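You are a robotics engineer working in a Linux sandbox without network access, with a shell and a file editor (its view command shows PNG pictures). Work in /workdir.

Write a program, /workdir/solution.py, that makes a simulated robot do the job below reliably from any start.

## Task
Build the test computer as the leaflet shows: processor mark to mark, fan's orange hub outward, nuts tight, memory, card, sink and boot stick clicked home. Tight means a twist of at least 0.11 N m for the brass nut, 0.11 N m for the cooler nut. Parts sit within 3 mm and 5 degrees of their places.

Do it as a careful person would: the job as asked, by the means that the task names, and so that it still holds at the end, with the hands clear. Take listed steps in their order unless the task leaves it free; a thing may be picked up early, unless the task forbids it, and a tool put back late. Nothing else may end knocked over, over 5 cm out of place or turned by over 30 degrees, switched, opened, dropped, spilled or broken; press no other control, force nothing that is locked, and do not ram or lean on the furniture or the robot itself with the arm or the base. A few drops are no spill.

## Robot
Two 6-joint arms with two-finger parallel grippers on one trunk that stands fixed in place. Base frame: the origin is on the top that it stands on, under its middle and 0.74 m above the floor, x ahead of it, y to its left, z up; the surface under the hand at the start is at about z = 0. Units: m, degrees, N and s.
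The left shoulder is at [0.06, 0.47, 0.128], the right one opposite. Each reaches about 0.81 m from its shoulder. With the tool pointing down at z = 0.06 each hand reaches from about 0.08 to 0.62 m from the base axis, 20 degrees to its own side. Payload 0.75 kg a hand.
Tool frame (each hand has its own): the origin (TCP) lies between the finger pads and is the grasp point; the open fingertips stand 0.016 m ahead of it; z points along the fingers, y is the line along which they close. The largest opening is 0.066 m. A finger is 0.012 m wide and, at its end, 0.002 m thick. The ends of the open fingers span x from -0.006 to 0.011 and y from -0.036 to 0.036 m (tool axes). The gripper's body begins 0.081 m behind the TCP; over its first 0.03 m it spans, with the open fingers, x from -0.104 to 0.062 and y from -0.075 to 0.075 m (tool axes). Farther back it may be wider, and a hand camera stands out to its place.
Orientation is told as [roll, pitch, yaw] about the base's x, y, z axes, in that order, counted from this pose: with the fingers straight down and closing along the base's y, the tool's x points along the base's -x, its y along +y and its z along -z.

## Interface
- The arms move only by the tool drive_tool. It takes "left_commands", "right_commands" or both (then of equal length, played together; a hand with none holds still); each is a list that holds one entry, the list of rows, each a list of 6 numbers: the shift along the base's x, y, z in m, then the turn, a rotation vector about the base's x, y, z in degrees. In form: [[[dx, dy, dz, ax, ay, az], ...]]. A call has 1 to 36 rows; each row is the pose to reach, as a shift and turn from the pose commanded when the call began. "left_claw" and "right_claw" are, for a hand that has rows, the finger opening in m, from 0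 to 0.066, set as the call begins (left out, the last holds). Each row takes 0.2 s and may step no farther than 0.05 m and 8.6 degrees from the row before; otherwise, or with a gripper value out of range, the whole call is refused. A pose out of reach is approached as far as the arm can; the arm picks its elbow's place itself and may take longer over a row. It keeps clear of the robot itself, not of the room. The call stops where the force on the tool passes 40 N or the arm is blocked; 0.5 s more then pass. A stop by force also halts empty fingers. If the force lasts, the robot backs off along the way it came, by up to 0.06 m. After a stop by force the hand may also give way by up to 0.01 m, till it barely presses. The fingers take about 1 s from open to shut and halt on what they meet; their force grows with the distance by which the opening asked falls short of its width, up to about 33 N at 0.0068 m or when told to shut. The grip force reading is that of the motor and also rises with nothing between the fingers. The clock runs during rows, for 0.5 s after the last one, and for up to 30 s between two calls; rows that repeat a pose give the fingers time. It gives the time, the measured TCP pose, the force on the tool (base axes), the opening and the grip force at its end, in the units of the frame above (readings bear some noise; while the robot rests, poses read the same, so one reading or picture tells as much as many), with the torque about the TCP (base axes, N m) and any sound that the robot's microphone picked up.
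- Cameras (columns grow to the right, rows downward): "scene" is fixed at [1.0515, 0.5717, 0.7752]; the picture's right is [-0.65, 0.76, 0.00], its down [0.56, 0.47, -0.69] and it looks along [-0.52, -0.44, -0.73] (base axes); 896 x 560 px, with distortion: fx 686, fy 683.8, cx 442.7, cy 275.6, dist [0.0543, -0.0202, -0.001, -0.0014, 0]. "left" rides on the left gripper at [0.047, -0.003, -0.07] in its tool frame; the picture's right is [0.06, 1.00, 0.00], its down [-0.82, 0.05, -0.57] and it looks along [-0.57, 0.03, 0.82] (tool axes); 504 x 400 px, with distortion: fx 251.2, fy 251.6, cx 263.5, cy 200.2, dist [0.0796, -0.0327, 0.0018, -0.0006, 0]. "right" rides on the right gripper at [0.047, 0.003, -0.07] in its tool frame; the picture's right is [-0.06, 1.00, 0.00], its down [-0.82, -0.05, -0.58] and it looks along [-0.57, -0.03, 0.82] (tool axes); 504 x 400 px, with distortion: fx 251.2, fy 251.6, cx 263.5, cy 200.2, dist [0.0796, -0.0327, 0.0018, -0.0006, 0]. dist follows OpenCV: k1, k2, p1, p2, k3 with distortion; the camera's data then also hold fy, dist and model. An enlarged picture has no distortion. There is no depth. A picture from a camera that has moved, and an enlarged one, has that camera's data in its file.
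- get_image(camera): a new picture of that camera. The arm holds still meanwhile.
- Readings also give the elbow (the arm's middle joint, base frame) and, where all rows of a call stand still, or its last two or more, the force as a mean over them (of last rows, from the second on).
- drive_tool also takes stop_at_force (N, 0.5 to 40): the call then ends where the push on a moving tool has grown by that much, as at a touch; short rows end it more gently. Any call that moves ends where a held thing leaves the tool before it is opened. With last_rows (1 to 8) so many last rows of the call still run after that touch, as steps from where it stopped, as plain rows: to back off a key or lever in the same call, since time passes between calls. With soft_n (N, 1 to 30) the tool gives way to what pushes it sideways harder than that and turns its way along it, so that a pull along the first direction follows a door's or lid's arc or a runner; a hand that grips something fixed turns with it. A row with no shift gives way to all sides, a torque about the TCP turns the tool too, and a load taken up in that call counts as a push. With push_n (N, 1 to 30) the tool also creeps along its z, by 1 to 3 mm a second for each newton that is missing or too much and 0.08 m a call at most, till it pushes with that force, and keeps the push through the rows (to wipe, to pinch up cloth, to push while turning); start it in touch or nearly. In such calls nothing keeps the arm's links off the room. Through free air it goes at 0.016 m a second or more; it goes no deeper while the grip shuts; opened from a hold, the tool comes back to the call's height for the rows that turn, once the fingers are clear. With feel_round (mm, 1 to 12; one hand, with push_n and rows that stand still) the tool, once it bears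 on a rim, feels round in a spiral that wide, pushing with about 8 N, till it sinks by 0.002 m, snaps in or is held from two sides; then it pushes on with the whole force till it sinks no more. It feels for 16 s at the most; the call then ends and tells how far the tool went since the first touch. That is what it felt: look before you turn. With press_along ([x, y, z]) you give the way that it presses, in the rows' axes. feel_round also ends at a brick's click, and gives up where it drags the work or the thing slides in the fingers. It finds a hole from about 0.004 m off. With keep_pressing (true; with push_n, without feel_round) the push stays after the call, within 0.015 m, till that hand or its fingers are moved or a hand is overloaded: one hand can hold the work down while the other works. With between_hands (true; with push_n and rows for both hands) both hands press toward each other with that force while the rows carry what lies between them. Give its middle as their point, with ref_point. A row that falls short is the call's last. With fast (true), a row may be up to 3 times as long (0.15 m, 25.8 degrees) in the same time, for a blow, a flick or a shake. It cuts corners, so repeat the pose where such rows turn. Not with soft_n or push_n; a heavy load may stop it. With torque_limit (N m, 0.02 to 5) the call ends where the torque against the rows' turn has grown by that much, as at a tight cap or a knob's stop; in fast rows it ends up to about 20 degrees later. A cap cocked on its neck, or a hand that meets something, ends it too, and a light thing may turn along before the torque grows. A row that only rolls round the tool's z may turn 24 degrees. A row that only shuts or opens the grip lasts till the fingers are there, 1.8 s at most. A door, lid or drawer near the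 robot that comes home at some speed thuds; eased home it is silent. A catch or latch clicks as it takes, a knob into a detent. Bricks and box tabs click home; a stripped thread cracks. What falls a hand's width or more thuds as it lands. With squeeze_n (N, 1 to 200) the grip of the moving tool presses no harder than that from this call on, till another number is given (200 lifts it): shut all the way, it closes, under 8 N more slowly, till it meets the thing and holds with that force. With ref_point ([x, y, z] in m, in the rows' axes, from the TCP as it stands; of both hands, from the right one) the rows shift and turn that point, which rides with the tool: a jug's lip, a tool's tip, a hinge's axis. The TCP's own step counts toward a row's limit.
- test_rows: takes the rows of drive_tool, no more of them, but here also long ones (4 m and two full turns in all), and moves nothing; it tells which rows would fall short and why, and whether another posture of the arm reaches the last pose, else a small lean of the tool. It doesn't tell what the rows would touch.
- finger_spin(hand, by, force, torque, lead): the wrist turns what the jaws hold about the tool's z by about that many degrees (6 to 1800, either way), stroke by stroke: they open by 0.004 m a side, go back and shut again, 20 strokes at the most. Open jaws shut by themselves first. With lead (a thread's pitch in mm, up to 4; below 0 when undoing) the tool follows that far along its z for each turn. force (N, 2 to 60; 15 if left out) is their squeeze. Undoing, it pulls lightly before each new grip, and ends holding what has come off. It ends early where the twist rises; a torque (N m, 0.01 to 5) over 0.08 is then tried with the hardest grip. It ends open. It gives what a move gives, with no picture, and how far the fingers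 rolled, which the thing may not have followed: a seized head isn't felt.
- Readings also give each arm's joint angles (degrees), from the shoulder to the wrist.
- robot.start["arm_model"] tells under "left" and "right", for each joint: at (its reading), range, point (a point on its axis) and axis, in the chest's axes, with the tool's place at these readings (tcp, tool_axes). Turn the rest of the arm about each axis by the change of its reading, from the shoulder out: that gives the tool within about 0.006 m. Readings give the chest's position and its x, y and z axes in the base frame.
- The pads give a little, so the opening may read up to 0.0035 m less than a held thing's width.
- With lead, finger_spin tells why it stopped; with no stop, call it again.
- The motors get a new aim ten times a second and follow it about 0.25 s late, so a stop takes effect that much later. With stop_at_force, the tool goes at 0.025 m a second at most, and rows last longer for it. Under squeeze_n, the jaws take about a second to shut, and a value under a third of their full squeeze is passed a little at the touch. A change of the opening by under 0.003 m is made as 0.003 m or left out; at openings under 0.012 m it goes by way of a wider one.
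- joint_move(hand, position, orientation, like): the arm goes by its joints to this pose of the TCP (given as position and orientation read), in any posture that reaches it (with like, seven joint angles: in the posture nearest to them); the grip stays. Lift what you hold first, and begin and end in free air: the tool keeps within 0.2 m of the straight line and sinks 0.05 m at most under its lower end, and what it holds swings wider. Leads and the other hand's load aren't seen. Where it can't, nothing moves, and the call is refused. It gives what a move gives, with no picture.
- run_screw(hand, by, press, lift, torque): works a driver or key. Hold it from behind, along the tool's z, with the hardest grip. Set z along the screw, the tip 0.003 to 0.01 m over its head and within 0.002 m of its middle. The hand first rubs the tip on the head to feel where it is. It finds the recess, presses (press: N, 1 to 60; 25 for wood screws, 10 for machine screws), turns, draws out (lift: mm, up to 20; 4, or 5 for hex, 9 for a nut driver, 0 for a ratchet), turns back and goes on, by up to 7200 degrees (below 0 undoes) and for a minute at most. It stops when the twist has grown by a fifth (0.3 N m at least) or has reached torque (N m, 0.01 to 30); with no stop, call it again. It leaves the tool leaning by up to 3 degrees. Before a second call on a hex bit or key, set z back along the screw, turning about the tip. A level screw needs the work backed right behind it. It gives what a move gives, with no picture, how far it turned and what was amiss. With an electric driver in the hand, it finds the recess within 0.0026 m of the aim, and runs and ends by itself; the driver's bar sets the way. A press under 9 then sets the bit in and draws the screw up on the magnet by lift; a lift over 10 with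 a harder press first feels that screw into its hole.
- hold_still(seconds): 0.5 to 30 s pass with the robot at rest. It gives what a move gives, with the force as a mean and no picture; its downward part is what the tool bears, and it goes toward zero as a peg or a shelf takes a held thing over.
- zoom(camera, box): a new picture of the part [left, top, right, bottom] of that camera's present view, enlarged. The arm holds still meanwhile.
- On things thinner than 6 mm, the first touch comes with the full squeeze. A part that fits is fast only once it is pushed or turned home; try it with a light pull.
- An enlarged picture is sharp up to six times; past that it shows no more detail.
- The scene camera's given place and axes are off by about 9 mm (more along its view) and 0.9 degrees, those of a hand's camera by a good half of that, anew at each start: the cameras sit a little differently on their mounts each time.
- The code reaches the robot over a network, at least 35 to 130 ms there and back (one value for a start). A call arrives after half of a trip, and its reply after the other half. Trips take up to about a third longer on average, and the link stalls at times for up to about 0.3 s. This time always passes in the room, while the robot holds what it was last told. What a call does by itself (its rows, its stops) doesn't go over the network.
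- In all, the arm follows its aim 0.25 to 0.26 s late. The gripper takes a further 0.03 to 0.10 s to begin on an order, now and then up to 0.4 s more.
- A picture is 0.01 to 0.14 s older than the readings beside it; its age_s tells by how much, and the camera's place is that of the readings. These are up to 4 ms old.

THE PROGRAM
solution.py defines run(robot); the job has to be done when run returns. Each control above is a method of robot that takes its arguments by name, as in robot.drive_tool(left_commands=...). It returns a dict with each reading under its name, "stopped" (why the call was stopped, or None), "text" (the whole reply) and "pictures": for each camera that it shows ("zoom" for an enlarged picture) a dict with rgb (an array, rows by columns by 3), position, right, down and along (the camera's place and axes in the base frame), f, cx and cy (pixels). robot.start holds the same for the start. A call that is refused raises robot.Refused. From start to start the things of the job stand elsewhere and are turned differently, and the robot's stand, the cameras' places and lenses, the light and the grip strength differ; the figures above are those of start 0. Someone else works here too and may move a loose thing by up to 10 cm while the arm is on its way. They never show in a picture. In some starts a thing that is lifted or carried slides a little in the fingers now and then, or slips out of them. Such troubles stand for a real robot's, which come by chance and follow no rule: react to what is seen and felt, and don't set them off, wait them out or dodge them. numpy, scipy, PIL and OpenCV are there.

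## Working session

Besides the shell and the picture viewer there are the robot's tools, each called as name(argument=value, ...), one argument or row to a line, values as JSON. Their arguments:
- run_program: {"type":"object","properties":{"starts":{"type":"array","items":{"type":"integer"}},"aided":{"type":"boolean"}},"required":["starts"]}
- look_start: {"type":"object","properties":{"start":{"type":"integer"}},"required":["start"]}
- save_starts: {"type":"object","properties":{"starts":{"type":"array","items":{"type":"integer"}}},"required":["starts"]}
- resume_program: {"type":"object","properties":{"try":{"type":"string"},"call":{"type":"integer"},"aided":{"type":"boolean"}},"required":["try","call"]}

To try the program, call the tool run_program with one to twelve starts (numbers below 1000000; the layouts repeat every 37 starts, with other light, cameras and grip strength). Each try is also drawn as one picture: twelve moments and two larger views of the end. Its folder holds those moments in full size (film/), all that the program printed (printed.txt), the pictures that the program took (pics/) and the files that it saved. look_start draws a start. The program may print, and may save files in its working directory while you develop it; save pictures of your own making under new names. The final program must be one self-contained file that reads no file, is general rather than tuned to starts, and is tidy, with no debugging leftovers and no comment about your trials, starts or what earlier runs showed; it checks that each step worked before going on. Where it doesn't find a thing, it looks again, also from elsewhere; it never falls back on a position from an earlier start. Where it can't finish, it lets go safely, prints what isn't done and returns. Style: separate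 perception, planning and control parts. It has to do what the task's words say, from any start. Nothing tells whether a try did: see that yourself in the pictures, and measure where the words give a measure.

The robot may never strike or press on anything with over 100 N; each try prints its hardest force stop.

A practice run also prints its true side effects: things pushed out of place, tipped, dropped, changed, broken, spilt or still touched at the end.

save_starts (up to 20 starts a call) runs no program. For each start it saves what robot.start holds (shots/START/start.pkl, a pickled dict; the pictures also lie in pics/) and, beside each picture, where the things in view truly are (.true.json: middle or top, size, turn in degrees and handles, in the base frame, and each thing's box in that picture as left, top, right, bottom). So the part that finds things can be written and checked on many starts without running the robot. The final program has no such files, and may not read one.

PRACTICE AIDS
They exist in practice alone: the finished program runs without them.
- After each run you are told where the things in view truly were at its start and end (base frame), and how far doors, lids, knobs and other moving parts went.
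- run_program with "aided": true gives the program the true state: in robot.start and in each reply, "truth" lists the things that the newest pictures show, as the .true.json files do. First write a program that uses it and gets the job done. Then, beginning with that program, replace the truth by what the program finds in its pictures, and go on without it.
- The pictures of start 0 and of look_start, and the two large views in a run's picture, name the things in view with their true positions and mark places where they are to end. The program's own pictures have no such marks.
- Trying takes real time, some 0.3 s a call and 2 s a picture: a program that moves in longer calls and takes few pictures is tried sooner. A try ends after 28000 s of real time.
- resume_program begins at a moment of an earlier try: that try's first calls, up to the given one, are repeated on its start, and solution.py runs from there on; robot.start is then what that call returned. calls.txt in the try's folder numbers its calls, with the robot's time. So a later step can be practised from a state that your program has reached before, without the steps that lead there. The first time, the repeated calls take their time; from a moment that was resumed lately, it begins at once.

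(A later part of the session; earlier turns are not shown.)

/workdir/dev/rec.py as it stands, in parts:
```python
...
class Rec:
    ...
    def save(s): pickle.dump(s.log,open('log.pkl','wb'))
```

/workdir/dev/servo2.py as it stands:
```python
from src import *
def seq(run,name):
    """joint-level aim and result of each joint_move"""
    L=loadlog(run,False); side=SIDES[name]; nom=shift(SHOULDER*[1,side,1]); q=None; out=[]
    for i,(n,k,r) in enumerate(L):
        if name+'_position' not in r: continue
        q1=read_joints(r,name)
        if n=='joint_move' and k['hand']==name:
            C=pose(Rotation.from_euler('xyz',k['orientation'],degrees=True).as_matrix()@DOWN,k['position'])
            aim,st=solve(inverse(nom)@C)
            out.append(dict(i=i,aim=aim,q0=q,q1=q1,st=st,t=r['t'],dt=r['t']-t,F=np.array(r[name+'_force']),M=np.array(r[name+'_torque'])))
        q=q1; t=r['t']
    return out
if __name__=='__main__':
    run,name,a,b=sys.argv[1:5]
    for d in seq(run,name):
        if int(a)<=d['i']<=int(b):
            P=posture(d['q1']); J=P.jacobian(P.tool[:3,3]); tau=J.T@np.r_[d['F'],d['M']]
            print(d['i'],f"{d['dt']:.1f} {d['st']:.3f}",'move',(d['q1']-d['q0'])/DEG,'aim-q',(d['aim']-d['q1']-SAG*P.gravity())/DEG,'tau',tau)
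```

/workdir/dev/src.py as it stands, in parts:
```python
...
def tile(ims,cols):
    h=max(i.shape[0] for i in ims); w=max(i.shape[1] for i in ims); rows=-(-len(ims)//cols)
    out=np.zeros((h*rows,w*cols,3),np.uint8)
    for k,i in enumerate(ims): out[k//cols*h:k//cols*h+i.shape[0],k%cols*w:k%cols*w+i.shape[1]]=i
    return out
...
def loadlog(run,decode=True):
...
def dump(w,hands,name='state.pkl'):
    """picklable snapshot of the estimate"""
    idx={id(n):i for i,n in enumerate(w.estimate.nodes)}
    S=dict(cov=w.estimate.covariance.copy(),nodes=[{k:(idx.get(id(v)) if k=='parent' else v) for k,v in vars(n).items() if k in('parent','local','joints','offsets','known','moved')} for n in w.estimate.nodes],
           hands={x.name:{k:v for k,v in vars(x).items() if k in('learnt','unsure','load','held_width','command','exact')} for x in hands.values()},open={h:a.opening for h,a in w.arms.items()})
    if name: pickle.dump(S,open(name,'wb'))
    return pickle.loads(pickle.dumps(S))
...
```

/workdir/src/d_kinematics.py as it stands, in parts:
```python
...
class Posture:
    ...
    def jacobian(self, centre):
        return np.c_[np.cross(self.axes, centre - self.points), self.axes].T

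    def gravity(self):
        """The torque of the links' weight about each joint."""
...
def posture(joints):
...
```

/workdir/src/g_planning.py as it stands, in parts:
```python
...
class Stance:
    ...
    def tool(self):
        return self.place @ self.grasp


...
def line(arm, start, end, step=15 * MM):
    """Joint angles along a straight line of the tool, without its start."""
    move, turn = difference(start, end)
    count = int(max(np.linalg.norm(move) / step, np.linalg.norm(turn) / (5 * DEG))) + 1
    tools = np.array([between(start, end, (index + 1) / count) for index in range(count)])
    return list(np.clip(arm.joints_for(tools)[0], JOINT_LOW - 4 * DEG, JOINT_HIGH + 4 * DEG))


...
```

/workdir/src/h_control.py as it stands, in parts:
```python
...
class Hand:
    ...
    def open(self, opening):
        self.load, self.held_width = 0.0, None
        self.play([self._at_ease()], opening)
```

```bash
cd /workdir; python3 -c "import matplotlib; print(matplotlib.__version__)"; python3 -c "import mujoco" ; cat py; sed -n 1,60p dev/servo.py; ./py dev/servo2.py 013_start2 left 45 150 | cut -c1-170 | head -70
```

```text
#!/bin/bash
export PYTHONPATH=/workdir/dev:$PYTHONPATH OMP_NUM_THREADS=1 OPENBLAS_NUM_THREADS=1
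rm -f /workdir/pics/t.png
exec python "$@"
from src import *
def joints_log(run):
    L=loadlog(run,False); cmd={}; prev={h:read_joints(L[0][2],h) for h in SIDES}; out=[]
    for i,(n,k,r) in enumerate(L[1:],1):
        if n=='zoom':
            if r.get('snap'): cmd={h:v['command'] for h,v in r['snap']['hands'].items()}
            continue
        for h in SIDES:
            q=read_joints(r,h)
            if n=='joint_move' and k['hand']==h: cmd[h]=pose(Rotation.from_euler('xyz',k['orientation'],degrees=True).as_matrix()@DOWN,k['position'])
            if h+'_commands' in k and h in cmd:
                row=np.array(k[h+'_commands'][0][-1]); cmd[h]=pose(rot(row[3:]*DEG)@cmd[h][:3,:3],cmd[h][:3,3]+row[:3])
                aim=solve(shift(-SHOULDER*[1,SIDES[h],1])@cmd[h])[0]
                out.append((i,h,len(k[h+'_commands'][0]),q,q-prev[h],aim-q-SAG*posture(q).gravity(),r))
            prev[h]=q
    return out
if __name__=='__main__':
    a,b=map(int,sys.argv[2:4])
    for i,h,n,q,d,e,r in joints_log(sys.argv[1]):
        if a<=i<=b: print(i,h[0],n,'moved',d/DEG,'lead',e/DEG)
    print(q/DEG)
48 1.2 0.503 move [-0.26  1.08 -0.07  0.1  -0.46  0.22] aim-q [-0.13  0.71 -0.04 -0.16 -0.26  0.6 ] tau [ 0.08  0.87  2.22 -0.07  1.37 -0.08]
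49 0.8 0.503 move [ 0.01  1.16  0.02  0.01 -0.85  0.49] aim-q [ 0.05  0.82 -0.13  0.18 -0.05 -0.39] tau [-0.23 -0.2   1.1  -0.14  1.   -0.03]
50 0.8 0.503 move [ 0.02  0.45 -0.09  0.    0.21 -0.49] aim-q [ 0.33  0.54 -0.03  0.04 -0.25 -0.2 ] tau [-0.39  1.04  2.7  -0.17  1.57  0.02]
51 0.8 0.504 move [-0.01 -0.01 -0.02  0.11  0.04  0.04] aim-q [ 0.1  -0.83 -0.09  0.11 -0.08  0.12] tau [-0.2   1.4   0.64 -0.18 -0.17 -0.04]
52 0.7 0.504 move [-0.02 -0.26  0.02 -0.02  0.07 -0.08] aim-q [ 0.1  -0.75 -0.13  0.06 -0.11  0.24] tau [ 0.2   1.27 -0.37  0.06 -0.79 -0.04]
59 1.4 0.575 move [ 0.01  1.31 -0.77 -0.87 -0.12  0.83] aim-q [ 0.08  0.85 -0.46 -0.03  0.05  0.59] tau [-0.96  0.92  2.82  0.14  2.4  -0.06]
60 0.8 0.572 move [-0.03  0.11  1.06  0.01 -0.68  0.95] aim-q [ 0.12  0.81 -0.22 -0.01  0.61 -0.02] tau [ 0.26 -1.63 -1.65 -0.24 -0.83 -0.06]
61 0.9 0.573 move [ 0.11  0.03 -0.37 -0.08  0.22 -1.49] aim-q [-0.02 -1.24  0.04  0.08 -0.3   0.02] tau [0.29 2.39 1.25 0.36 0.04 0.06]
64 1.4 0.573 move [ 0.01 -0.03 -0.05 -0.57 -0.45  1.58] aim-q [ 0.08  0.88 -0.28  0.27  0.38  0.07] tau [-0.42 -1.23 -0.29 -0.17  0.35 -0.02]
65 0.8 0.572 move [ 0.01 -0.29  0.03  0.13  0.03 -0.14] aim-q [ 0.08 -1.04  0.45  0.24 -0.1  -0.27] tau [ 1.09 -0.42 -2.67 -0.05 -2.51  0.02]
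66 0.8 0.571 move [-0.03  0.06  0.52  0.14 -0.3  -0.03] aim-q [0.12 0.9  0.26 0.01 0.23 0.06] tau [ 0.21 -1.02 -0.29 -0.1   0.18 -0.05]
67 0.8 0.571 move [ 0.04 -0.04  0.2  -0.01  0.05 -0.17] aim-q [ 0.05 -1.13  0.38  0.16 -0.12 -0.28] tau [ 0.63  1.1  -0.87  0.11 -1.45  0.06]
68 0.8 0.571 move [-0.02 -0.03  0.02  0.    0.05 -0.02] aim-q [ 0.1  -0.08  0.38 -0.08 -0.12  0.03] tau [ 0.01 -0.7  -1.23 -0.19 -0.83 -0.06]
69 0.8 0.571 move [ 0.02  0.12  0.18 -0.2  -0.63  0.39] aim-q [ 0.07  1.45 -0.18  0.14  0.31  0.31] tau [-0.51 -1.66  1.1  -0.12  1.9  -0.02]
70 0.8 0.571 move [ 0.11  0.09 -0.07 -0.39  0.1   0.53] aim-q [-0.03  1.75  0.31  0.86  0.45 -0.11] tau [-0.19 -4.71 -1.72 -0.46  0.53  0.01]
71 0.8 0.571 move [ 0.04 -0.53 -0.25  0.03  0.33 -0.38] aim-q [ 0.05 -0.83  0.19  0.07  0.28 -0.43] tau [ 1.04  0.09 -2.48 -0.03 -2.51  0.06]
74 1.4 0.572 move [-0.04  0.3   0.29 -0.01  0.05 -0.04] aim-q [ 0.13  1.16 -0.35  0.12  0.65  0.01] tau [-0.22 -0.64  0.45 -0.03  0.72  0.01]
75 0.8 0.570 move [-0.    0.2   0.08  0.15  0.08 -0.12] aim-q [ 0.09 -0.12  0.4  -0.04  0.13 -0.41] tau [ 0.57 -0.71 -1.58 -0.04 -1.26  0.07]
76 0.8 0.571 move [ 0.08 -0.02 -0.03  0.01  0.27 -0.05] aim-q [ 0.01 -1.07 -0.02  0.1  -0.07 -0.  ] tau [0.04 2.81 1.46 0.32 0.04 0.  ]
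77 0.8 0.572 move [-0.   -0.01 -0.03 -0.13 -0.36  0.12] aim-q [ 0.09  0.04 -0.63 -0.17  0.57  0.31] tau [ 0.47 -0.04 -0.93  0.02 -0.88 -0.07]
78 0.7 0.570 move [ 0.   -0.18  0.1   0.01  0.14 -0.03] aim-q [ 0.09 -0.94  0.41 -0.34  0.07  0.47] tau [ 0.73  0.31 -2.11 -0.08 -2.3  -0.04]
79 0.9 0.571 move [ 0.04  0.85 -0.04 -0.51 -0.37  0.92] aim-q [ 0.05  0.97 -0.    0.09  0.09 -0.  ] tau [-0.53 -0.98 -0.2  -0.16  0.33 -0.02]
80 0.8 0.571 move [ 0.03  0.12 -0.02 -0.24 -0.1   0.09] aim-q [ 0.05  1.65  0.16  0.54  0.47 -0.08] tau [-0.51 -3.1   0.09 -0.19  1.56  0.05]
87 1.3 0.513 move [ 0.65  0.89 -0.01 -1.64 -0.54  0.51] aim-q [ 0.2   0.56 -0.09 -0.2  -0.49  0.36] tau [ 0.42  0.81  2.81 -0.32  1.9  -0.09]
88 0.8 0.513 move [-0.06 -0.87 -0.    0.09 -0.81  0.04] aim-q [-0.29 -0.74 -0.1  -0.21  0.05 -0.01] tau [-0.58  0.16 -1.19 -0.11 -1.07  0.01]
89 0.8 0.511 move [-0.14  0.    0.5  -0.11 -0.05  0.02] aim-q [-0.21  0.94  0.24 -0.01  0.13  0.01] tau [-0.08 -1.13 -1.05  0.1  -0.23 -0.1 ]
90 0.9 0.508 move [ 0.15  1.21  0.83 -0.05 -2.34 -0.53] aim-q [ 0.23  0.78  0.5  -0.07 -0.2  -0.38] tau [-0.2  -1.28 -1.12  0.27 -0.22  0.11]
91 0.8 0.509 move [ 0.11  0.25  0.06 -0.07  0.59 -0.06] aim-q [ 0.16  0.76 -0.16 -0.05 -0.05  0.07] tau [ 0.37  0.1   1.76 -0.13  1.29 -0.07]
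92 0.8 0.509 move [ 0.01  0.05 -0.06  0.02 -0.18  0.17] aim-q [-0.03 -0.96 -0.04 -0.14 -0.52 -0.17] tau [ 0.52  1.45  0.57  0.04 -0.21 -0.05]
93 1.0 0.511 move [ 0.01 -0.06 -0.01 -0.13 -0.32 -0.02] aim-q [-0.31 -0.01 -0.74  0.01  0.19 -0.44] tau [-0.12  1.29  1.51 -0.2   0.53  0.12]
100 1.5 0.558 move [-0.    1.07  0.05 -0.03  0.07  0.33] aim-q [-0.05  0.83 -0.22  0.26 -0.1   0.31] tau [-0.23  0.23  1.86  0.06  1.63 -0.07]
103 1.4 0.557 move [ 0.02  0.43 -0.01 -0.05 -0.19  0.07] aim-q [-0.07  0.7  -0.16  0.14 -0.35 -0.15] tau [-0.97  0.78  2.98 -0.    2.45 -0.06]
104 0.8 0.557 move [-0.01  0.02 -0.34 -0.11  0.33  0.03] aim-q [-0.04 -1.2   0.17  0.2  -0.43 -0.11] tau [ 0.02  2.56  1.04  0.25 -0.21  0.03]
105 0.8 0.558 move [ 0.   -0.37  0.03  0.19 -0.65  0.  ] aim-q [-0.05  0.16 -0.2   0.28  0.56 -0.08] tau [ 0.33 -0.58 -1.61 -0.15 -1.17 -0.02]
106 0.8 0.556 move [ 0.01  0.02  0.58 -0.23 -0.17  0.09] aim-q [-0.06  0.82  0.32  0.34  0.08 -0.17] tau [-0.11 -1.45 -1.28 -0.19 -0.46 -0.02]
107 0.7 0.556 move [-0.02 -0.    0.12  0.16 -0.22 -0.04] aim-q [-0.03 -0.18  0.33  0.23  0.13 -0.04] tau [ 0.56 -0.29 -1.85 -0.11 -1.54 -0.06]
108 0.9 0.557 move [-0.02  0.32  0.13 -0.04 -0.22  0.31] aim-q [-0.03  1.14 -0.28  0.2   0.16  0.09] tau [-0.14 -1.05  1.94  0.07  2.17 -0.09]
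109 0.7 0.556 move [ 0.01  0.03 -0.04 -0.01 -0.02 -0.18] aim-q [-0.07  1.49  0.11  0.37  0.08 -0.36] tau [ 0.28 -4.79 -2.53 -0.23 -0.03  0.17]
110 0.9 0.557 move [-0.01 -0.66  0.04  0.07  0.43 -0.67] aim-q [-0.04 -0.98 -0.25  0.03  0.1   0.07] tau [ 0.35  1.69  0.15  0.21 -0.67  0.06]
113 1.4 0.558 move [ 0.01  0.15 -0.09 -0.02 -0.34  0.48] aim-q [-0.06  0.95 -0.77  0.13  0.24  0.3 ] tau [-0.74  1.2   3.02  0.03  2.19 -0.09]
114 0.8 0.555 move [-0.01  0.05  0.32  0.07 -0.17 -0.02] aim-q [-0.04 -0.12  0.29  0.03  0.07  0.13] tau [ 0.62 -0.72 -2.18 -0.14 -1.62 -0.05]
115 0.8 0.555 move [ 0.01 -0.3   0.15 -0.16 -0.2   0.03] aim-q [-0.06 -0.89  0.3   0.26  0.1   0.08] tau [ 0.2   0.12 -2.41 -0.15 -2.18 -0.02]
116 0.8 0.554 move [-0.01  0.    0.41  0.09 -0.45  0.08] aim-q [-0.04 -0.02  0.11  0.01  0.34  0.03] tau [ 0.1  -0.59 -1.58 -0.13 -1.16  0.  ]
117 0.8 0.555 move [ 0.02 -0.21  0.02  0.14  0.04 -0.01] aim-q [-0.07 -0.8  -0.29 -0.04  0.3   0.11] tau [ 0.02  1.3  -0.51 -0.03 -0.99  0.01]
118 0.8 0.555 move [ 0.01  0.41  0.02 -0.37 -0.16  0.58] aim-q [-0.06  1.31 -0.23  0.09  0.15  0.  ] tau [ 0.67 -2.59 -0.65  0.05  0.58 -0.07]
119 0.8 0.554 move [ 0.07  0.19 -0.34 -0.15  0.38 -0.  ] aim-q [-0.13  1.57  0.35  0.51 -0.26 -0.37] tau [-0.19 -4.08  0.12 -0.2   1.79 -0.02]
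120 0.9 0.556 move [ 0.02 -0.23 -0.01  0.05  0.44 -0.37] aim-q [-0.07 -1.01 -0.27  0.05  0.11 -0.16] tau [ 0.06  2.08  0.63  0.23 -0.37  0.05]
121 0.7 0.556 move [-0.01 -0.06 -0.07  0.26 -0.07  0.03] aim-q [-0.04 -0.99 -0.21  0.2   0.01  0.07] tau [ 0.47  1.99  0.47  0.19 -0.45 -0.03]
122 0.9 0.556 move [-0.02  0.    0.05 -0.26 -0.4   0.01] aim-q [-0.03  0.96 -0.32  0.35  0.34 -0.3 ] tau [-0.36 -0.25  0.74 -0.06  0.83 -0.05]
123 0.8 0.554 move [-0.07 -0.19  0.33  0.62 -0.15 -0.46] aim-q [ 0.02 -0.97  0.3  -0.18  0.09  0.14] tau [ 0.21  1.16 -1.29 -0.01 -1.7   0.03]
124 0.8 0.553 move [-0.   -0.03 -0.04 -0.37 -0.2   0.5 ] aim-q [-0.05 -1.02  0.49  0.07  0.14  0.02] tau [ 0.64  0.1  -2.52 -0.08 -2.26 -0.05]
125 0.7 0.553 move [ 0.01 -0.4   0.72 -0.07 -0.4  -0.06] aim-q [-0.06 -0.75  0.06  0.28  0.34 -0.31] tau [ 0.65 -0.33 -3.24 -0.06 -2.68  0.08]
126 0.9 0.553 move [-0.02  0.44 -0.44  0.2  -0.1  -0.08] aim-q [-0.03  1.3   0.23 -0.07 -0.33  0.37] tau [-0.03 -2.64  1.27  0.07  2.24 -0.05]
127 0.8 0.554 move [ 0.03  0.22 -0.44 -0.05  0.46  0.17] aim-q [-0.1   1.71  0.46  0.38  0.27 -0.17] tau [-0.29 -4.9  -1.72 -0.27  0.59  0.01]
128 0.8 0.555 move [ 0.02 -0.21  0.02 -0.05  0.56  0.09] aim-q [-0.07 -0.91 -0.28  0.13  0.29 -0.6 ] tau [ 0.14  1.83  0.03  0.17 -0.81  0.05]
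129 0.8 0.554 move [ 0.01 -0.    0.35 -0.18 -0.52 -0.31] aim-q [-0.06  0.04  0.11 -0.02  0.49 -0.17] tau [ 0.69 -0.71 -1.67  0.05 -1.21  0.01]
130 0.8 0.555 move [ 0.01 -0.09  0.02 -0.11  0.47 -0.05] aim-q [-0.06 -0.9  -0.32  0.18  0.16 -0.  ] tau [ 0.33  2.07  0.08  0.21 -0.87 -0.02]
131 0.8 0.556 move [-0.01  0.03 -0.17 -0.07 -0.22 -0.02] aim-q [-0.04 -0.   -0.69  0.15  0.18  0.36] tau [-0.52  2.2   2.27  0.16  1.09 -0.05]
132 0.8 0.553 move [ 0.02 -0.08  0.08  0.17  0.17  0.05] aim-q [-0.07 -0.89  0.4  -0.1  -0.22  0.53] tau [ 0.39  0.5  -1.06 -0.08 -1.24 -0.08]
133 0.8 0.555 move [-0.01  0.14  0.01  0.01 -0.35  0.21] aim-q [-0.04  0.93 -0.21  0.06  0.3  -0.16] tau [-0.33 -0.28  1.23  0.04  1.18  0.05]
134 0.9 0.554 move [-0.19  0.49 -0.36  0.54  0.22 -0.47] aim-q [-0.46  0.96  0.21  0.64 -0.23 -0.48] tau [ 0.2  -2.89 -0.59 -0.09  0.8   0.05]
135 0.7 0.555 move [-0.03 -0.    0.03  0.04 -0.08  0.05] aim-q [-0.03  1.57 -0.    0.24  0.17  0.01] tau [-0.25 -4.58 -1.3  -0.31  0.96  0.07]
136 0.8 0.554 move [ 0.    0.03 -0.04 -0.04 -0.01  0.03] aim-q [-0.07  1.88  0.29  0.51  0.22  0.02] tau [-0.09 -6.29 -3.24 -0.52  0.01  0.08]
137 0.8 0.554 move [ 0.03  0.12 -0.21 -0.05  0.22  0.11] aim-q [-0.11  2.23  0.68  0.72  0.12 -0.06] tau [ 0.26 -6.48 -2.05 -0.41  1.   -0.03]
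138 0.9 0.554 move [ 0.04  0.03  0.01 -0.15 -0.    0.21] aim-q [-0.13  2.77  0.69  1.03  0.46 -0.15] tau [-0.35 -8.92 -3.28 -0.78  0.98 -0.07]
139 0.8 0.553 move [ 0.    0.07 -0.14 -0.02  0.14 -0.1 ] aim-q [-0.1   3.16  1.06  1.1   0.44 -0.29] tau [  0.29 -11.08  -5.48  -0.92   0.06   0.12]
140 0.7 0.553 move [-0.01  0.12 -0.07  0.01  0.13  0.01] aim-q [-0.1   3.56  1.21  1.28  0.56  0.05] tau [  0.58 -13.51  -6.97  -1.01  -0.27  -0.07]
147 1.3 0.460 move [-0.01  1.41 -0.02 -0.06 -0.27  0.56] aim-q [-0.04  0.65 -0.23  0.23 -0.36  0.02] tau [-0.25  0.27  2.17  0.18  1.44 -0.01]
148 0.8 0.460 move [ 0.03 -0.45  0.03  0.2  -0.37 -0.28] aim-q [-0.08 -0.78 -0.28  0.13 -0.12 -0.37] tau [ 0.38  1.33  0.24  0.21 -0.34  0.07]
149 0.8 0.460 move [-0.05  1.   -0.   -0.01 -0.37  0.09] aim-q [-0.33  0.61 -0.25  0.14 -0.12  0.16] tau [-0.29  0.65  2.29  0.19  1.38 -0.03]Traceback (most recent call last):
  File "<string>", line 1, in <module>
    import matplotlib; print(matplotlib.__version__)
    ^^^^^^^^^^^^^^^^^
ModuleNotFoundError: No module named 'matplotlib'
```

```bash
cd /workdir; cat > /tmp/reg.py <<'E'
from servo2 import *
D=[]
for run in ('013_start2','013_start39','013_start76','013_start8'):
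    for name in SIDES:
        s=seq(run,name)
        for a,b in zip([None]+s,s):
            b['run']=run+name; b['prev']=a['aim'] if a and a['i']==b['i']-1 else None; D.append(b)
pickle.dump(D,open('/tmp/D.pkl','wb'))
print(len(D))
E
./py /tmp/reg.py; cat > /tmp/reg2.py <<'E'
from src import *
D=pickle.load(open('/tmp/D.pkl','rb'))
aim=np.array([d['aim'] for d in D]); q0=np.array([d['q0'] for d in D]); q1=np.array([d['q1'] for d in D]); st=np.array([d['st'] for d in D])
G=np.array([posture(q).gravity() for q in q1])
e=(aim-q1-SAG*G)/DEG; u=(aim-q0-SAG*G)/DEG; m=(q1-q0)/DEG
free=(np.abs(e[:,1])<1.3)
ims=[]
for j in range(6):
    im=np.full((400,400,3),255,np.uint8); S=400/6
    for k in range(-3,4): cv2.line(im,(int(200+k*S),0),(int(200+k*S),399),(220,220,220),1); cv2.line(im,(0,int(200+k*S)),(399,int(200+k*S)),(220,220,220),1)
    cv2.line(im,(0,399),(399,0),(200,200,255),1)
    for a,b,s,f in zip(u[:,j],m[:,j],st,free):
        if f: cv2.circle(im,(int(200+a*S),int(200-b*S)),1,(255,0,0) if s>.54 else (0,0,255),-1)
    cv2.putText(im,str(j),(5,20),0,.7,(0,0,0),2); ims.append(im)
save(tile(ims,3),'t')
E
./py /tmp/reg2.py
```

```text
706
```

View /workdir/pics/t.png

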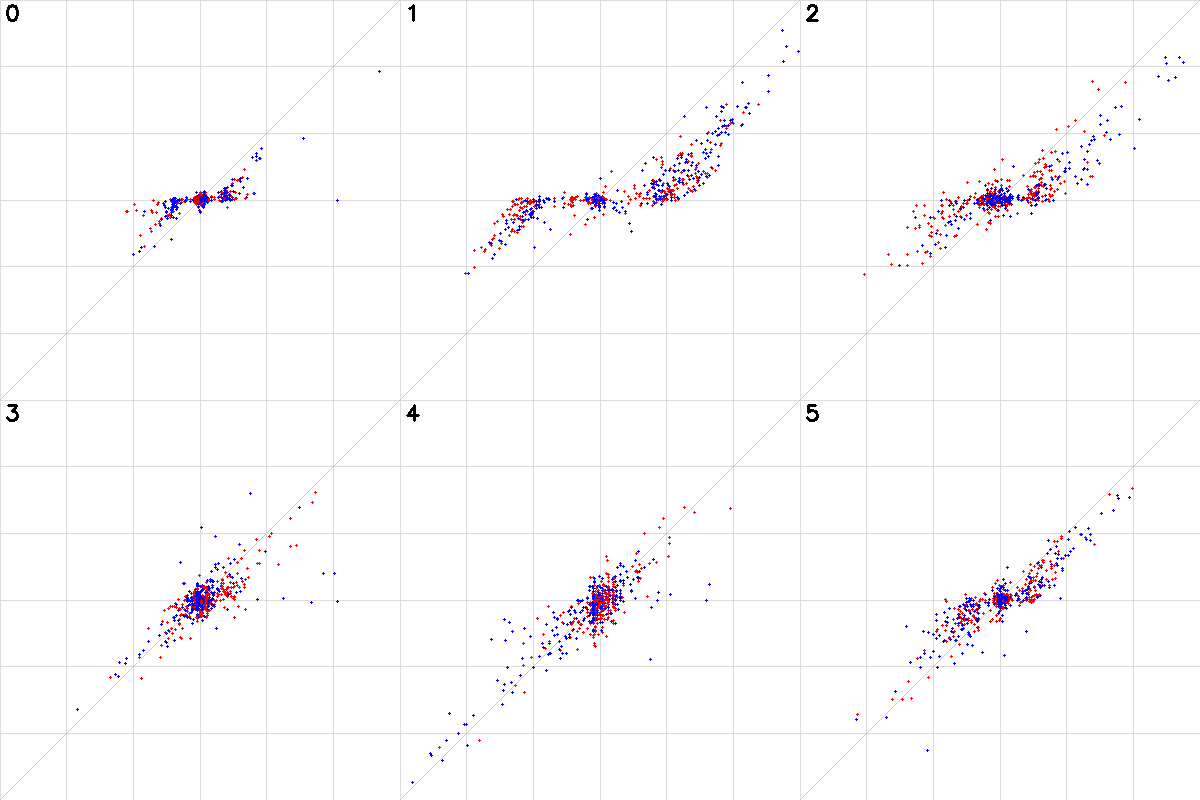

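```bash
cd /workdir; cat > /tmp/reg3.py <<'E'
from src import *
D=pickle.load(open('/tmp/D.pkl','rb'))
aim=np.array([d['aim'] for d in D]); q0=np.array([d['q0'] for d in D]); q1=np.array([d['q1'] for d in D]); st=np.array([d['st'] for d in D])
G=np.array([posture(q).gravity() for q in q1])
e=(aim-q1-SAG*G)/DEG; u=(aim-q0-SAG*G)/DEG; m=(q1-q0)/DEG
runs=np.array([d['run'] for d in D])
free=(np.abs(e[:,1])<1.15)&(np.abs(e[:,3:]).max(1)<.8)
# consecutive residual autocorr
for j in (3,4,5,2,1,0):
    A=np.c_[np.ones(len(D)),np.clip(u,-1.5,1.5),np.clip(u,-.3,.3)][free]; y=e[free,j]
    c=np.linalg.lstsq(A,y,rcond=None)[0]; r=y-A@c
    print(j,'sd',y.std().round(2),'->',r.std().round(2),c)
for lo,hi in((0,.48),(.48,.53),(.53,.56),(.56,.6)):
    k=free&(st>lo)&(st<=hi); print(lo,k.sum(),'e sd',e[k].std(0),'mean',e[k].mean(0))
    k2=k&(np.abs(m[:,1])>.15); print('   shoulder band', [ (e[k2&(np.sign(m[:,1])==s),1].mean().round(2),e[k2&(np.sign(m[:,1])==s),1].std().round(2)) for s in(1,-1)])
    for j in (2,4,3,5,0):
        k2=k&(np.abs(u[:,j])>(.6 if j else .4)); print('   joint',j,k2.sum(), [ (float(e[k2&(np.sign(u[:,j])==s),j].mean().round(2)),float(e[k2&(np.sign(u[:,j])==s),j].std().round(2))) for s in(1,-1) if (k2&(np.sign(u[:,j])==s)).any()])
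k=free&(np.abs(m[:,1])>.1)&(np.abs(m[:,2])>.1)
r=e[k]-np.sign(m[k])*[.25,.8,.3,.05,.05,.2]; print(k.sum(),r.std(0)); print(np.corrcoef(r.T))
C=np.array([posture(q).jacobian(posture(q).tool[:3,3])@(x*DEG) for q,x in zip(q1[k],r)]); 
C=np.array([np.r_[rot(-Z*q[0])@c[:3]/MM,rot(-Z*q[0])@c[3:]/DEG] for q,c in zip(q1[k],C)]); print(C.std(0),C.mean(0))
E
./py /tmp/reg3.py
```

```text
3 sd 0.18 -> 0.15 [ 0.02  0.15  0.03 -0.01  0.18  0.03  0.09 -0.11 -0.05  0.06  0.32  0.01 -0.11]
4 sd 0.22 -> 0.19 [ 0.04  0.07  0.05  0.03  0.01  0.19  0.06 -0.21 -0.04 -0.01  0.01  0.17 -0.1 ]
5 sd 0.25 -> 0.15 [ 0.01 -0.01 -0.01 -0.07 -0.04 -0.07  0.06  0.   -0.    0.14  0.06  0.11  0.73]
2 sd 0.39 -> 0.17 [-0.02 -0.12 -0.01  0.38 -0.03  0.09 -0.01  0.22  0.05  0.59  0.   -0.09 -0.02]
1 sd 0.72 -> 0.17 [-0.02  0.09  0.45  0.08  0.09  0.21  0.09 -0.12  1.03 -0.1  -0.15 -0.24 -0.17]
0 sd 0.22 -> 0.08 [-0.    0.38 -0.01 -0.03  0.08 -0.06  0.02  0.54  0.01  0.04 -0.09  0.07 -0.04]
0 78 e sd [0.24 0.54 0.26 0.19 0.19 0.28] mean [-0.01  0.25  0.03  0.04 -0.01  0.06]
   shoulder band [(np.float64(0.62), np.float64(0.2)), (np.float64(-0.49), np.float64(0.38))]
   joint 2 14 [(0.51, 0.15), (-0.52, 0.0)]
   joint 4 20 [(-0.15, 0.16)]
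   joint 3 6 [(0.18, 0.08), (-0.14, 0.06)]
   joint 5 25 [(0.31, 0.14), (-0.26, 0.33)]
   joint 0 21 [(0.38, 0.18), (-0.26, 0.14)]
0.48 160 e sd [0.21 0.75 0.39 0.14 0.22 0.25] mean [ 0.01  0.15  0.05 -0.03 -0.02 -0.02]
   shoulder band [(np.float64(0.77), np.float64(0.2)), (np.float64(-0.66), np.float64(0.52))]
   joint 2 49 [(0.6, 0.21), (-0.56, 0.22)]
   joint 4 30 [(0.18, 0.0), (-0.23, 0.26)]
   joint 3 7 [(0.39, 0.08), (-0.17, 0.07)]
   joint 5 48 [(0.28, 0.17), (-0.31, 0.17)]
   joint 0 34 [(0.31, 0.1), (-0.34, 0.08)]
0.53 93 e sd [0.33 0.71 0.44 0.17 0.22 0.24] mean [-0.01  0.07 -0.13  0.08  0.06  0.01]
   shoulder band [(np.float64(0.71), np.float64(0.27)), (np.float64(-0.68), np.float64(0.44))]
   joint 2 37 [(0.4, 0.25), (-0.7, 0.26)]
   joint 4 7 [(0.35, 0.18), (-0.28, 0.22)]
   joint 3 4 [(0.27, 0.26), (-0.07, 0.0)]
   joint 5 16 [(0.33, 0.06), (-0.19, 0.2)]
   joint 0 31 [(0.43, 0.14), (-0.57, 0.24)]
0.56 160 e sd [0.13 0.74 0.39 0.21 0.21 0.25] mean [0.   0.04 0.01 0.08 0.08 0.02]
   shoulder band [(np.float64(0.75), np.float64(0.29)), (np.float64(-0.84), np.float64(0.36))]
   joint 2 57 [(0.43, 0.32), (-0.52, 0.21)]
   joint 4 17 [(0.09, 0.2), (-0.21, 0.3)]
   joint 3 17 [(0.28, 0.19), (-0.07, 0.24)]
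   joint 5 37 [(0.19, 0.19), (-0.33, 0.22)]
   joint 0 14 [(0.3, 0.05), (-0.31, 0.13)]
141 [0.26 0.44 0.37 0.21 0.24 0.27]
[[ 1.    0.16  0.03 -0.17 -0.    0.4 ]
 [ 0.16  1.    0.05  0.01  0.09 -0.05]
 [ 0.03  0.05  1.   -0.08 -0.55 -0.01]
 [-0.17  0.01 -0.08  1.    0.12 -0.42]
 [-0.    0.09 -0.55  0.12  1.   -0.14]
 [ 0.4  -0.05 -0.01 -0.42 -0.14  1.  ]]
[1.55 2.51 4.8  0.19 0.57 0.28] [-0.28  0.03 -0.33  0.05  0.07 -0.06]
```

```bash
cd /workdir; python3 - <<'E'
import json
T=json.load(open('shots/2/pics/000_scene.true.json'))
print(T.keys())
for t in T['things']: print({k:v for k,v in t.items() if k not in('box',)})
E
ls runs/013_start2 runs/013_start2/film; cat runs/013_start2/printed.txt | tail -40
```

```text
dict_keys(['time_s', 'things'])
{'name': 'test frame', 'centre': [0.4, 0.04, 0.074], 'size': [0.33, 0.21, 0.147], 'yaw': 90.0, 'tilt': 0, 'foot_top_z': [0.0, 0.147]}
{'name': 'main board', 'centre': [0.467, -0.28, 0.035], 'size': [0.229, 0.191, 0.033], 'yaw': 90.0, 'tilt': 0, 'foot_top_z': [0.018, 0.051]}
{'name': 'coin cell', 'centre': [0.547, 0.452, 0.014], 'size': [0.02, 0.003, 0.02], 'yaw': 90.0, 'tilt': 0, 'foot_top_z': [0.004, 0.024]}
{'name': 'test processor', 'centre': [0.483, 0.275, 0.014], 'size': [0.038, 0.038, 0.005], 'yaw': 90.0, 'tilt': 0, 'foot_top_z': [0.012, 0.017]}
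{'name': 'contact frame', 'centre': [0.407, 0.28, 0.015], 'size': [0.056, 0.056, 0.007], 'yaw': 90.0, 'tilt': 0, 'foot_top_z': [0.012, 0.019]}
{'name': 'tower cooler', 'centre': [0.31, 0.415, 0.058], 'size': [0.122, 0.087, 0.107], 'yaw': 90.0, 'tilt': 0, 'foot_top_z': [0.004, 0.111]}
{'name': 'cooler fan', 'centre': [0.208, 0.301, 0.04], 'size': [0.025, 0.08, 0.08], 'yaw': -110.0, 'tilt': 0, 'foot_top_z': [0.0, 0.08]}
{'name': 'slim drive', 'centre': [0.41, 0.34, 0.054], 'size': [0.01, 0.07, 0.1], 'yaw': 90.0, 'tilt': 0, 'foot_top_z': [0.004, 0.104]}
{'name': 'slim drive', 'centre': [0.41, 0.38, 0.054], 'size': [0.01, 0.07, 0.1], 'yaw': 90.0, 'tilt': 0, 'foot_top_z': [0.004, 0.104]}
{'name': 'brass nut', 'centre': [0.584, 0.329, 0.007], 'size': [0.016, 0.016, 0.013], 'yaw': -36.0, 'tilt': 0, 'foot_top_z': [0.0, 0.013]}
{'name': 'brass nut', 'centre': [0.545, 0.299, 0.011], 'size': [0.016, 0.016, 0.013], 'yaw': 90.0, 'tilt': 0, 'foot_top_z': [0.004, 0.017]}
{'name': 'chipset sink', 'centre': [0.51, 0.342, 0.013], 'size': [0.036, 0.024, 0.017], 'yaw': -87.0, 'tilt': 0, 'foot_top_z': [0.004, 0.021]}
{'name': 'cooler nut', 'centre': [0.545, 0.373, 0.011], 'size': [0.016, 0.016, 0.013], 'yaw': 90.0, 'tilt': 0, 'foot_top_z': [0.004, 0.017]}
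{'name': 'cooler nut', 'centre': [0.587, 0.397, 0.007], 'size': [0.016, 0.016, 0.013], 'yaw': -74.0, 'tilt': 0, 'foot_top_z': [0.0, 0.013]}
{'name': 'memory stick', 'centre': [0.445, 0.421, 0.024], 'size': [0.007, 0.133, 0.04], 'yaw': 90.0, 'tilt': 2, 'foot_top_z': [0.004, 0.044]}
{'name': 'memory stick', 'centre': [0.445, 0.459, 0.024], 'size': [0.007, 0.133, 0.04], 'yaw': 90.0, 'tilt': 2, 'foot_top_z': [0.004, 0.044]}
runs/013_start2:
calls.txt
film
film.png
log.pkl
log.txt
ov
pics
printed.txt
solution.py

runs/013_start2/film:
00_0s.png
01_19s.png
02_41s.png
03_57s.png
04_78s.png
05_93s.png
06_127s.png
07_150s.png
08_177s.png
09_209s.png
10_245s.png
11_279s.png
5 Trouble("the processor doesn't go into its place")
```

```bash
cd /workdir; awk '/===== 5/,/peck 2/' runs/013_start2/log.txt | grep -n '#\|grip' | cut -c1-140; ./py - <<'E'
from src import *
L=loadlog('013_start2')
ims=[L[i][2]['pictures']['zoom']['rgb'] for i in range(146,162) if L[i][0]=='zoom']
print([i for i in range(146,162) if L[i][0]=='zoom'])
save(tile([cv2.resize(i,(630,495)) if i.shape[1]<600 else i[30:525,130:760] for i in ims[:6]],3),'t')
E
```

```text
3:[146 158]    #66 left trays: ok s=0.68 n=515 z=2.0 [-0.4  0.4 -0.9] [-0.2  0.   0. ]
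4:[146 158]    #67 left processor: ok s=0.50 n=432 z=2.5 [0.5 0.1 1.1] [ 0.5 -0.3 -0.3]
6:[152 164] grip processor 34.6 32.9 32.9
8:[154 165]    #68 left processor: ok s=0.72 n=407 z=2.3 [-0.8 -0.2  1.1] [0.2 0.5 0.1]
9:[156 168]    #69 left main board: ok s=0.63 n=202 z=0.7 [-0.3 -0.4  0.4] [-0.  -0.  -0.1]
10:[156 168]    #70 left processor: ok s=0.61 n=403 z=0.8 [-0.  -0.   0.2] [ 0.3 -0.1  0.1]
11:[157 168]    #71 scene main board: ok s=0.73 n=341 z=0.8 [ 0.1  0.1 -0. ] [-0.  -0.   0.1]
12:[157 168]    #72 scene processor: NO s=0.26 n=394 z=0.7 [ 0.1 -0.  -0.1] [-0.1  0.1 -0. ]
14:[159 170]    #73 left main board: ok s=0.70 n=202 z=1.3 [ 0.1 -0.2 -0.3] [ 0. -0. -0.]
15:[159 170]    #74 left processor: ok s=0.50 n=402 z=0.6 [-0.  -0.1  0.1] [ 0.2 -0.  -0.2]
16:[160 170]    #75 scene main board: ok s=0.73 n=348 z=0.7 [-0.1  0.1 -0. ] [-0. -0.  0.]
17:[160 170]    #76 scene processor: NO s=0.27 n=393 z=1.0 [-0.   0.1 -0.2] [-0.   0.2  0.1]
22:[169 177]    #77 left main board: ok s=0.69 n=250 z=0.7 [-0.   0.  -0.2] [ 0.  -0.1 -0. ]
23:[169 177]    #78 left processor: ok s=0.54 n=402 z=0.4 [ 0.   0.1 -0. ] [ 0.1 -0.1 -0. ]
24:[170 177]    #79 scene main board: ok s=0.70 n=349 z=0.7 [-0.2  0.1  0. ] [ 0. -0. -0.]
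25:[170 177]    #80 scene processor: ok s=0.46 n=395 z=1.3 [-0.   0.2 -0.1] [ 0.1 -0.3 -0. ]
[146, 154, 156, 157, 159, 160]
```

View /workdir/pics/t.png

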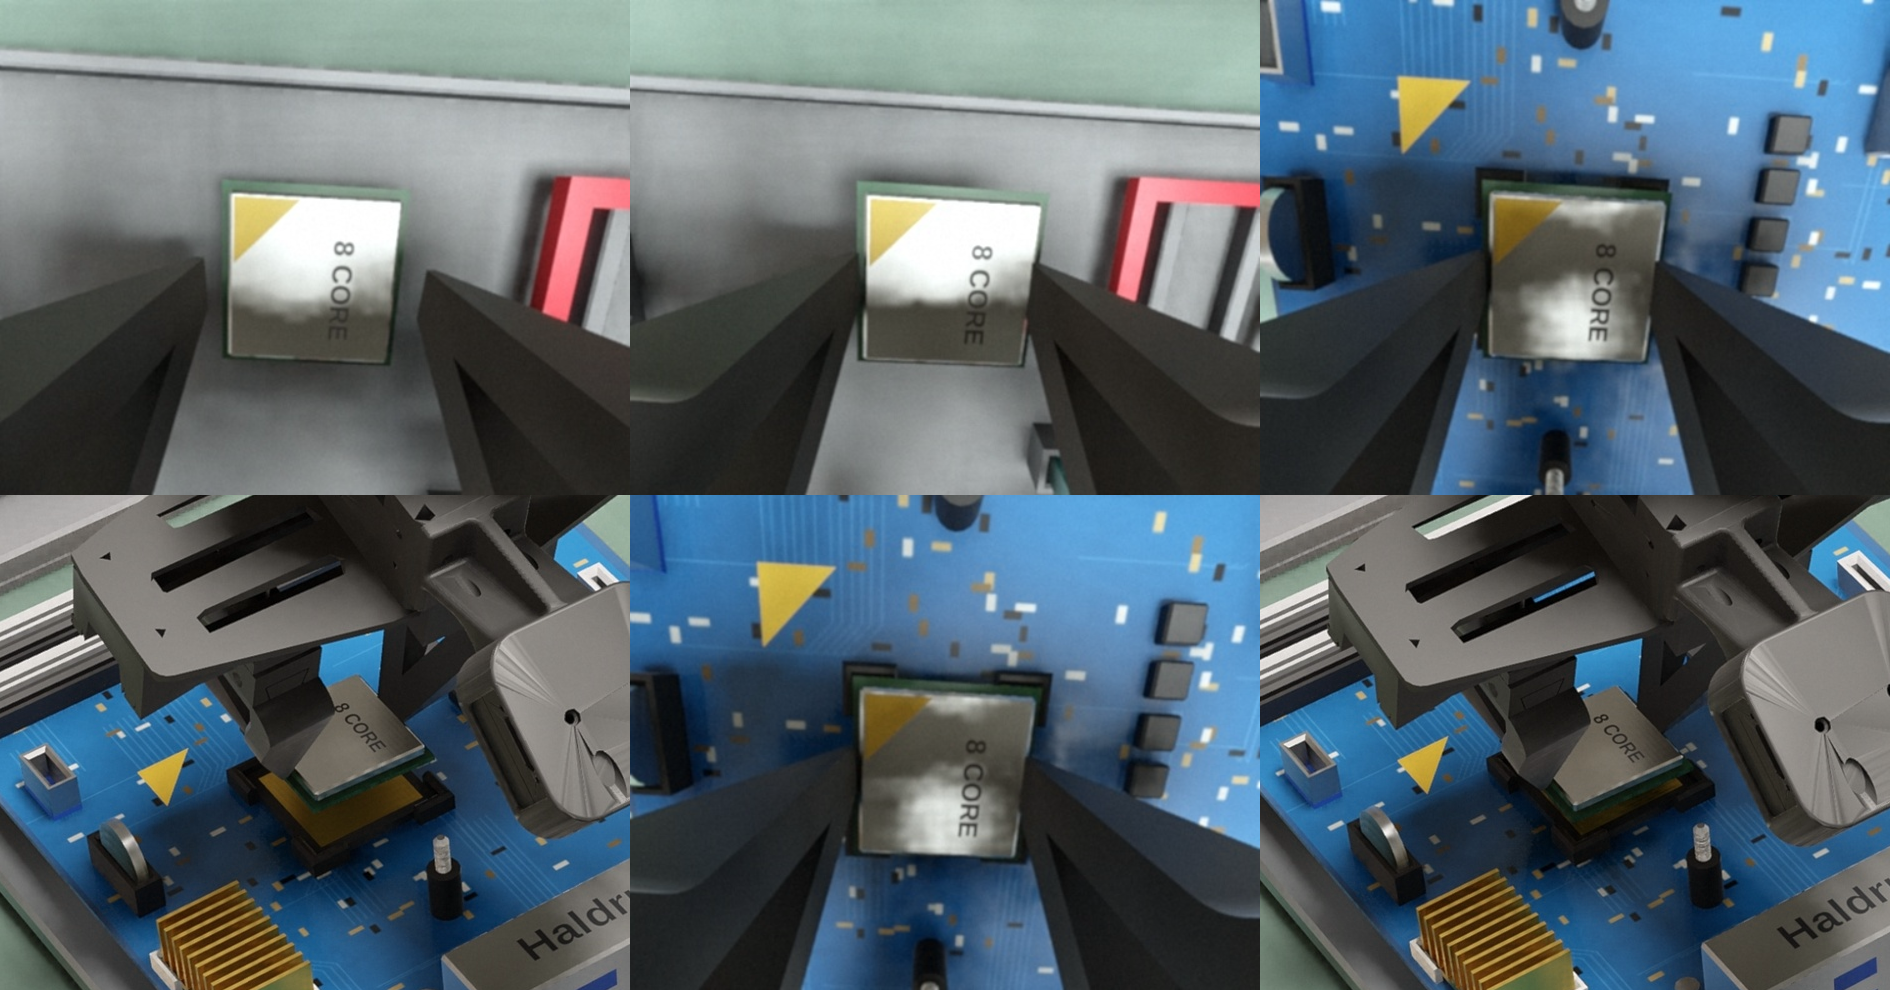

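```bash
cd /workdir; ./py - <<'E'
from src import *
L=loadlog('013_start2')
ks=[i for i in range(150,262) if L[i][0]=='zoom' and L[i][1]['camera']=='scene']; print(ks)
ims=[cv2.resize(L[i][2]['pictures']['zoom']['rgb'][170:420,290:620],None,fx=2.6,fy=2.6,interpolation=cv2.INTER_CUBIC) for i in ks[:4]]
ims=[(255*(i/255.)**.6).astype(np.uint8) for i in ims]
save(tile(ims,2),'t')
E
```

```text
[157, 160, 170, 208]
```

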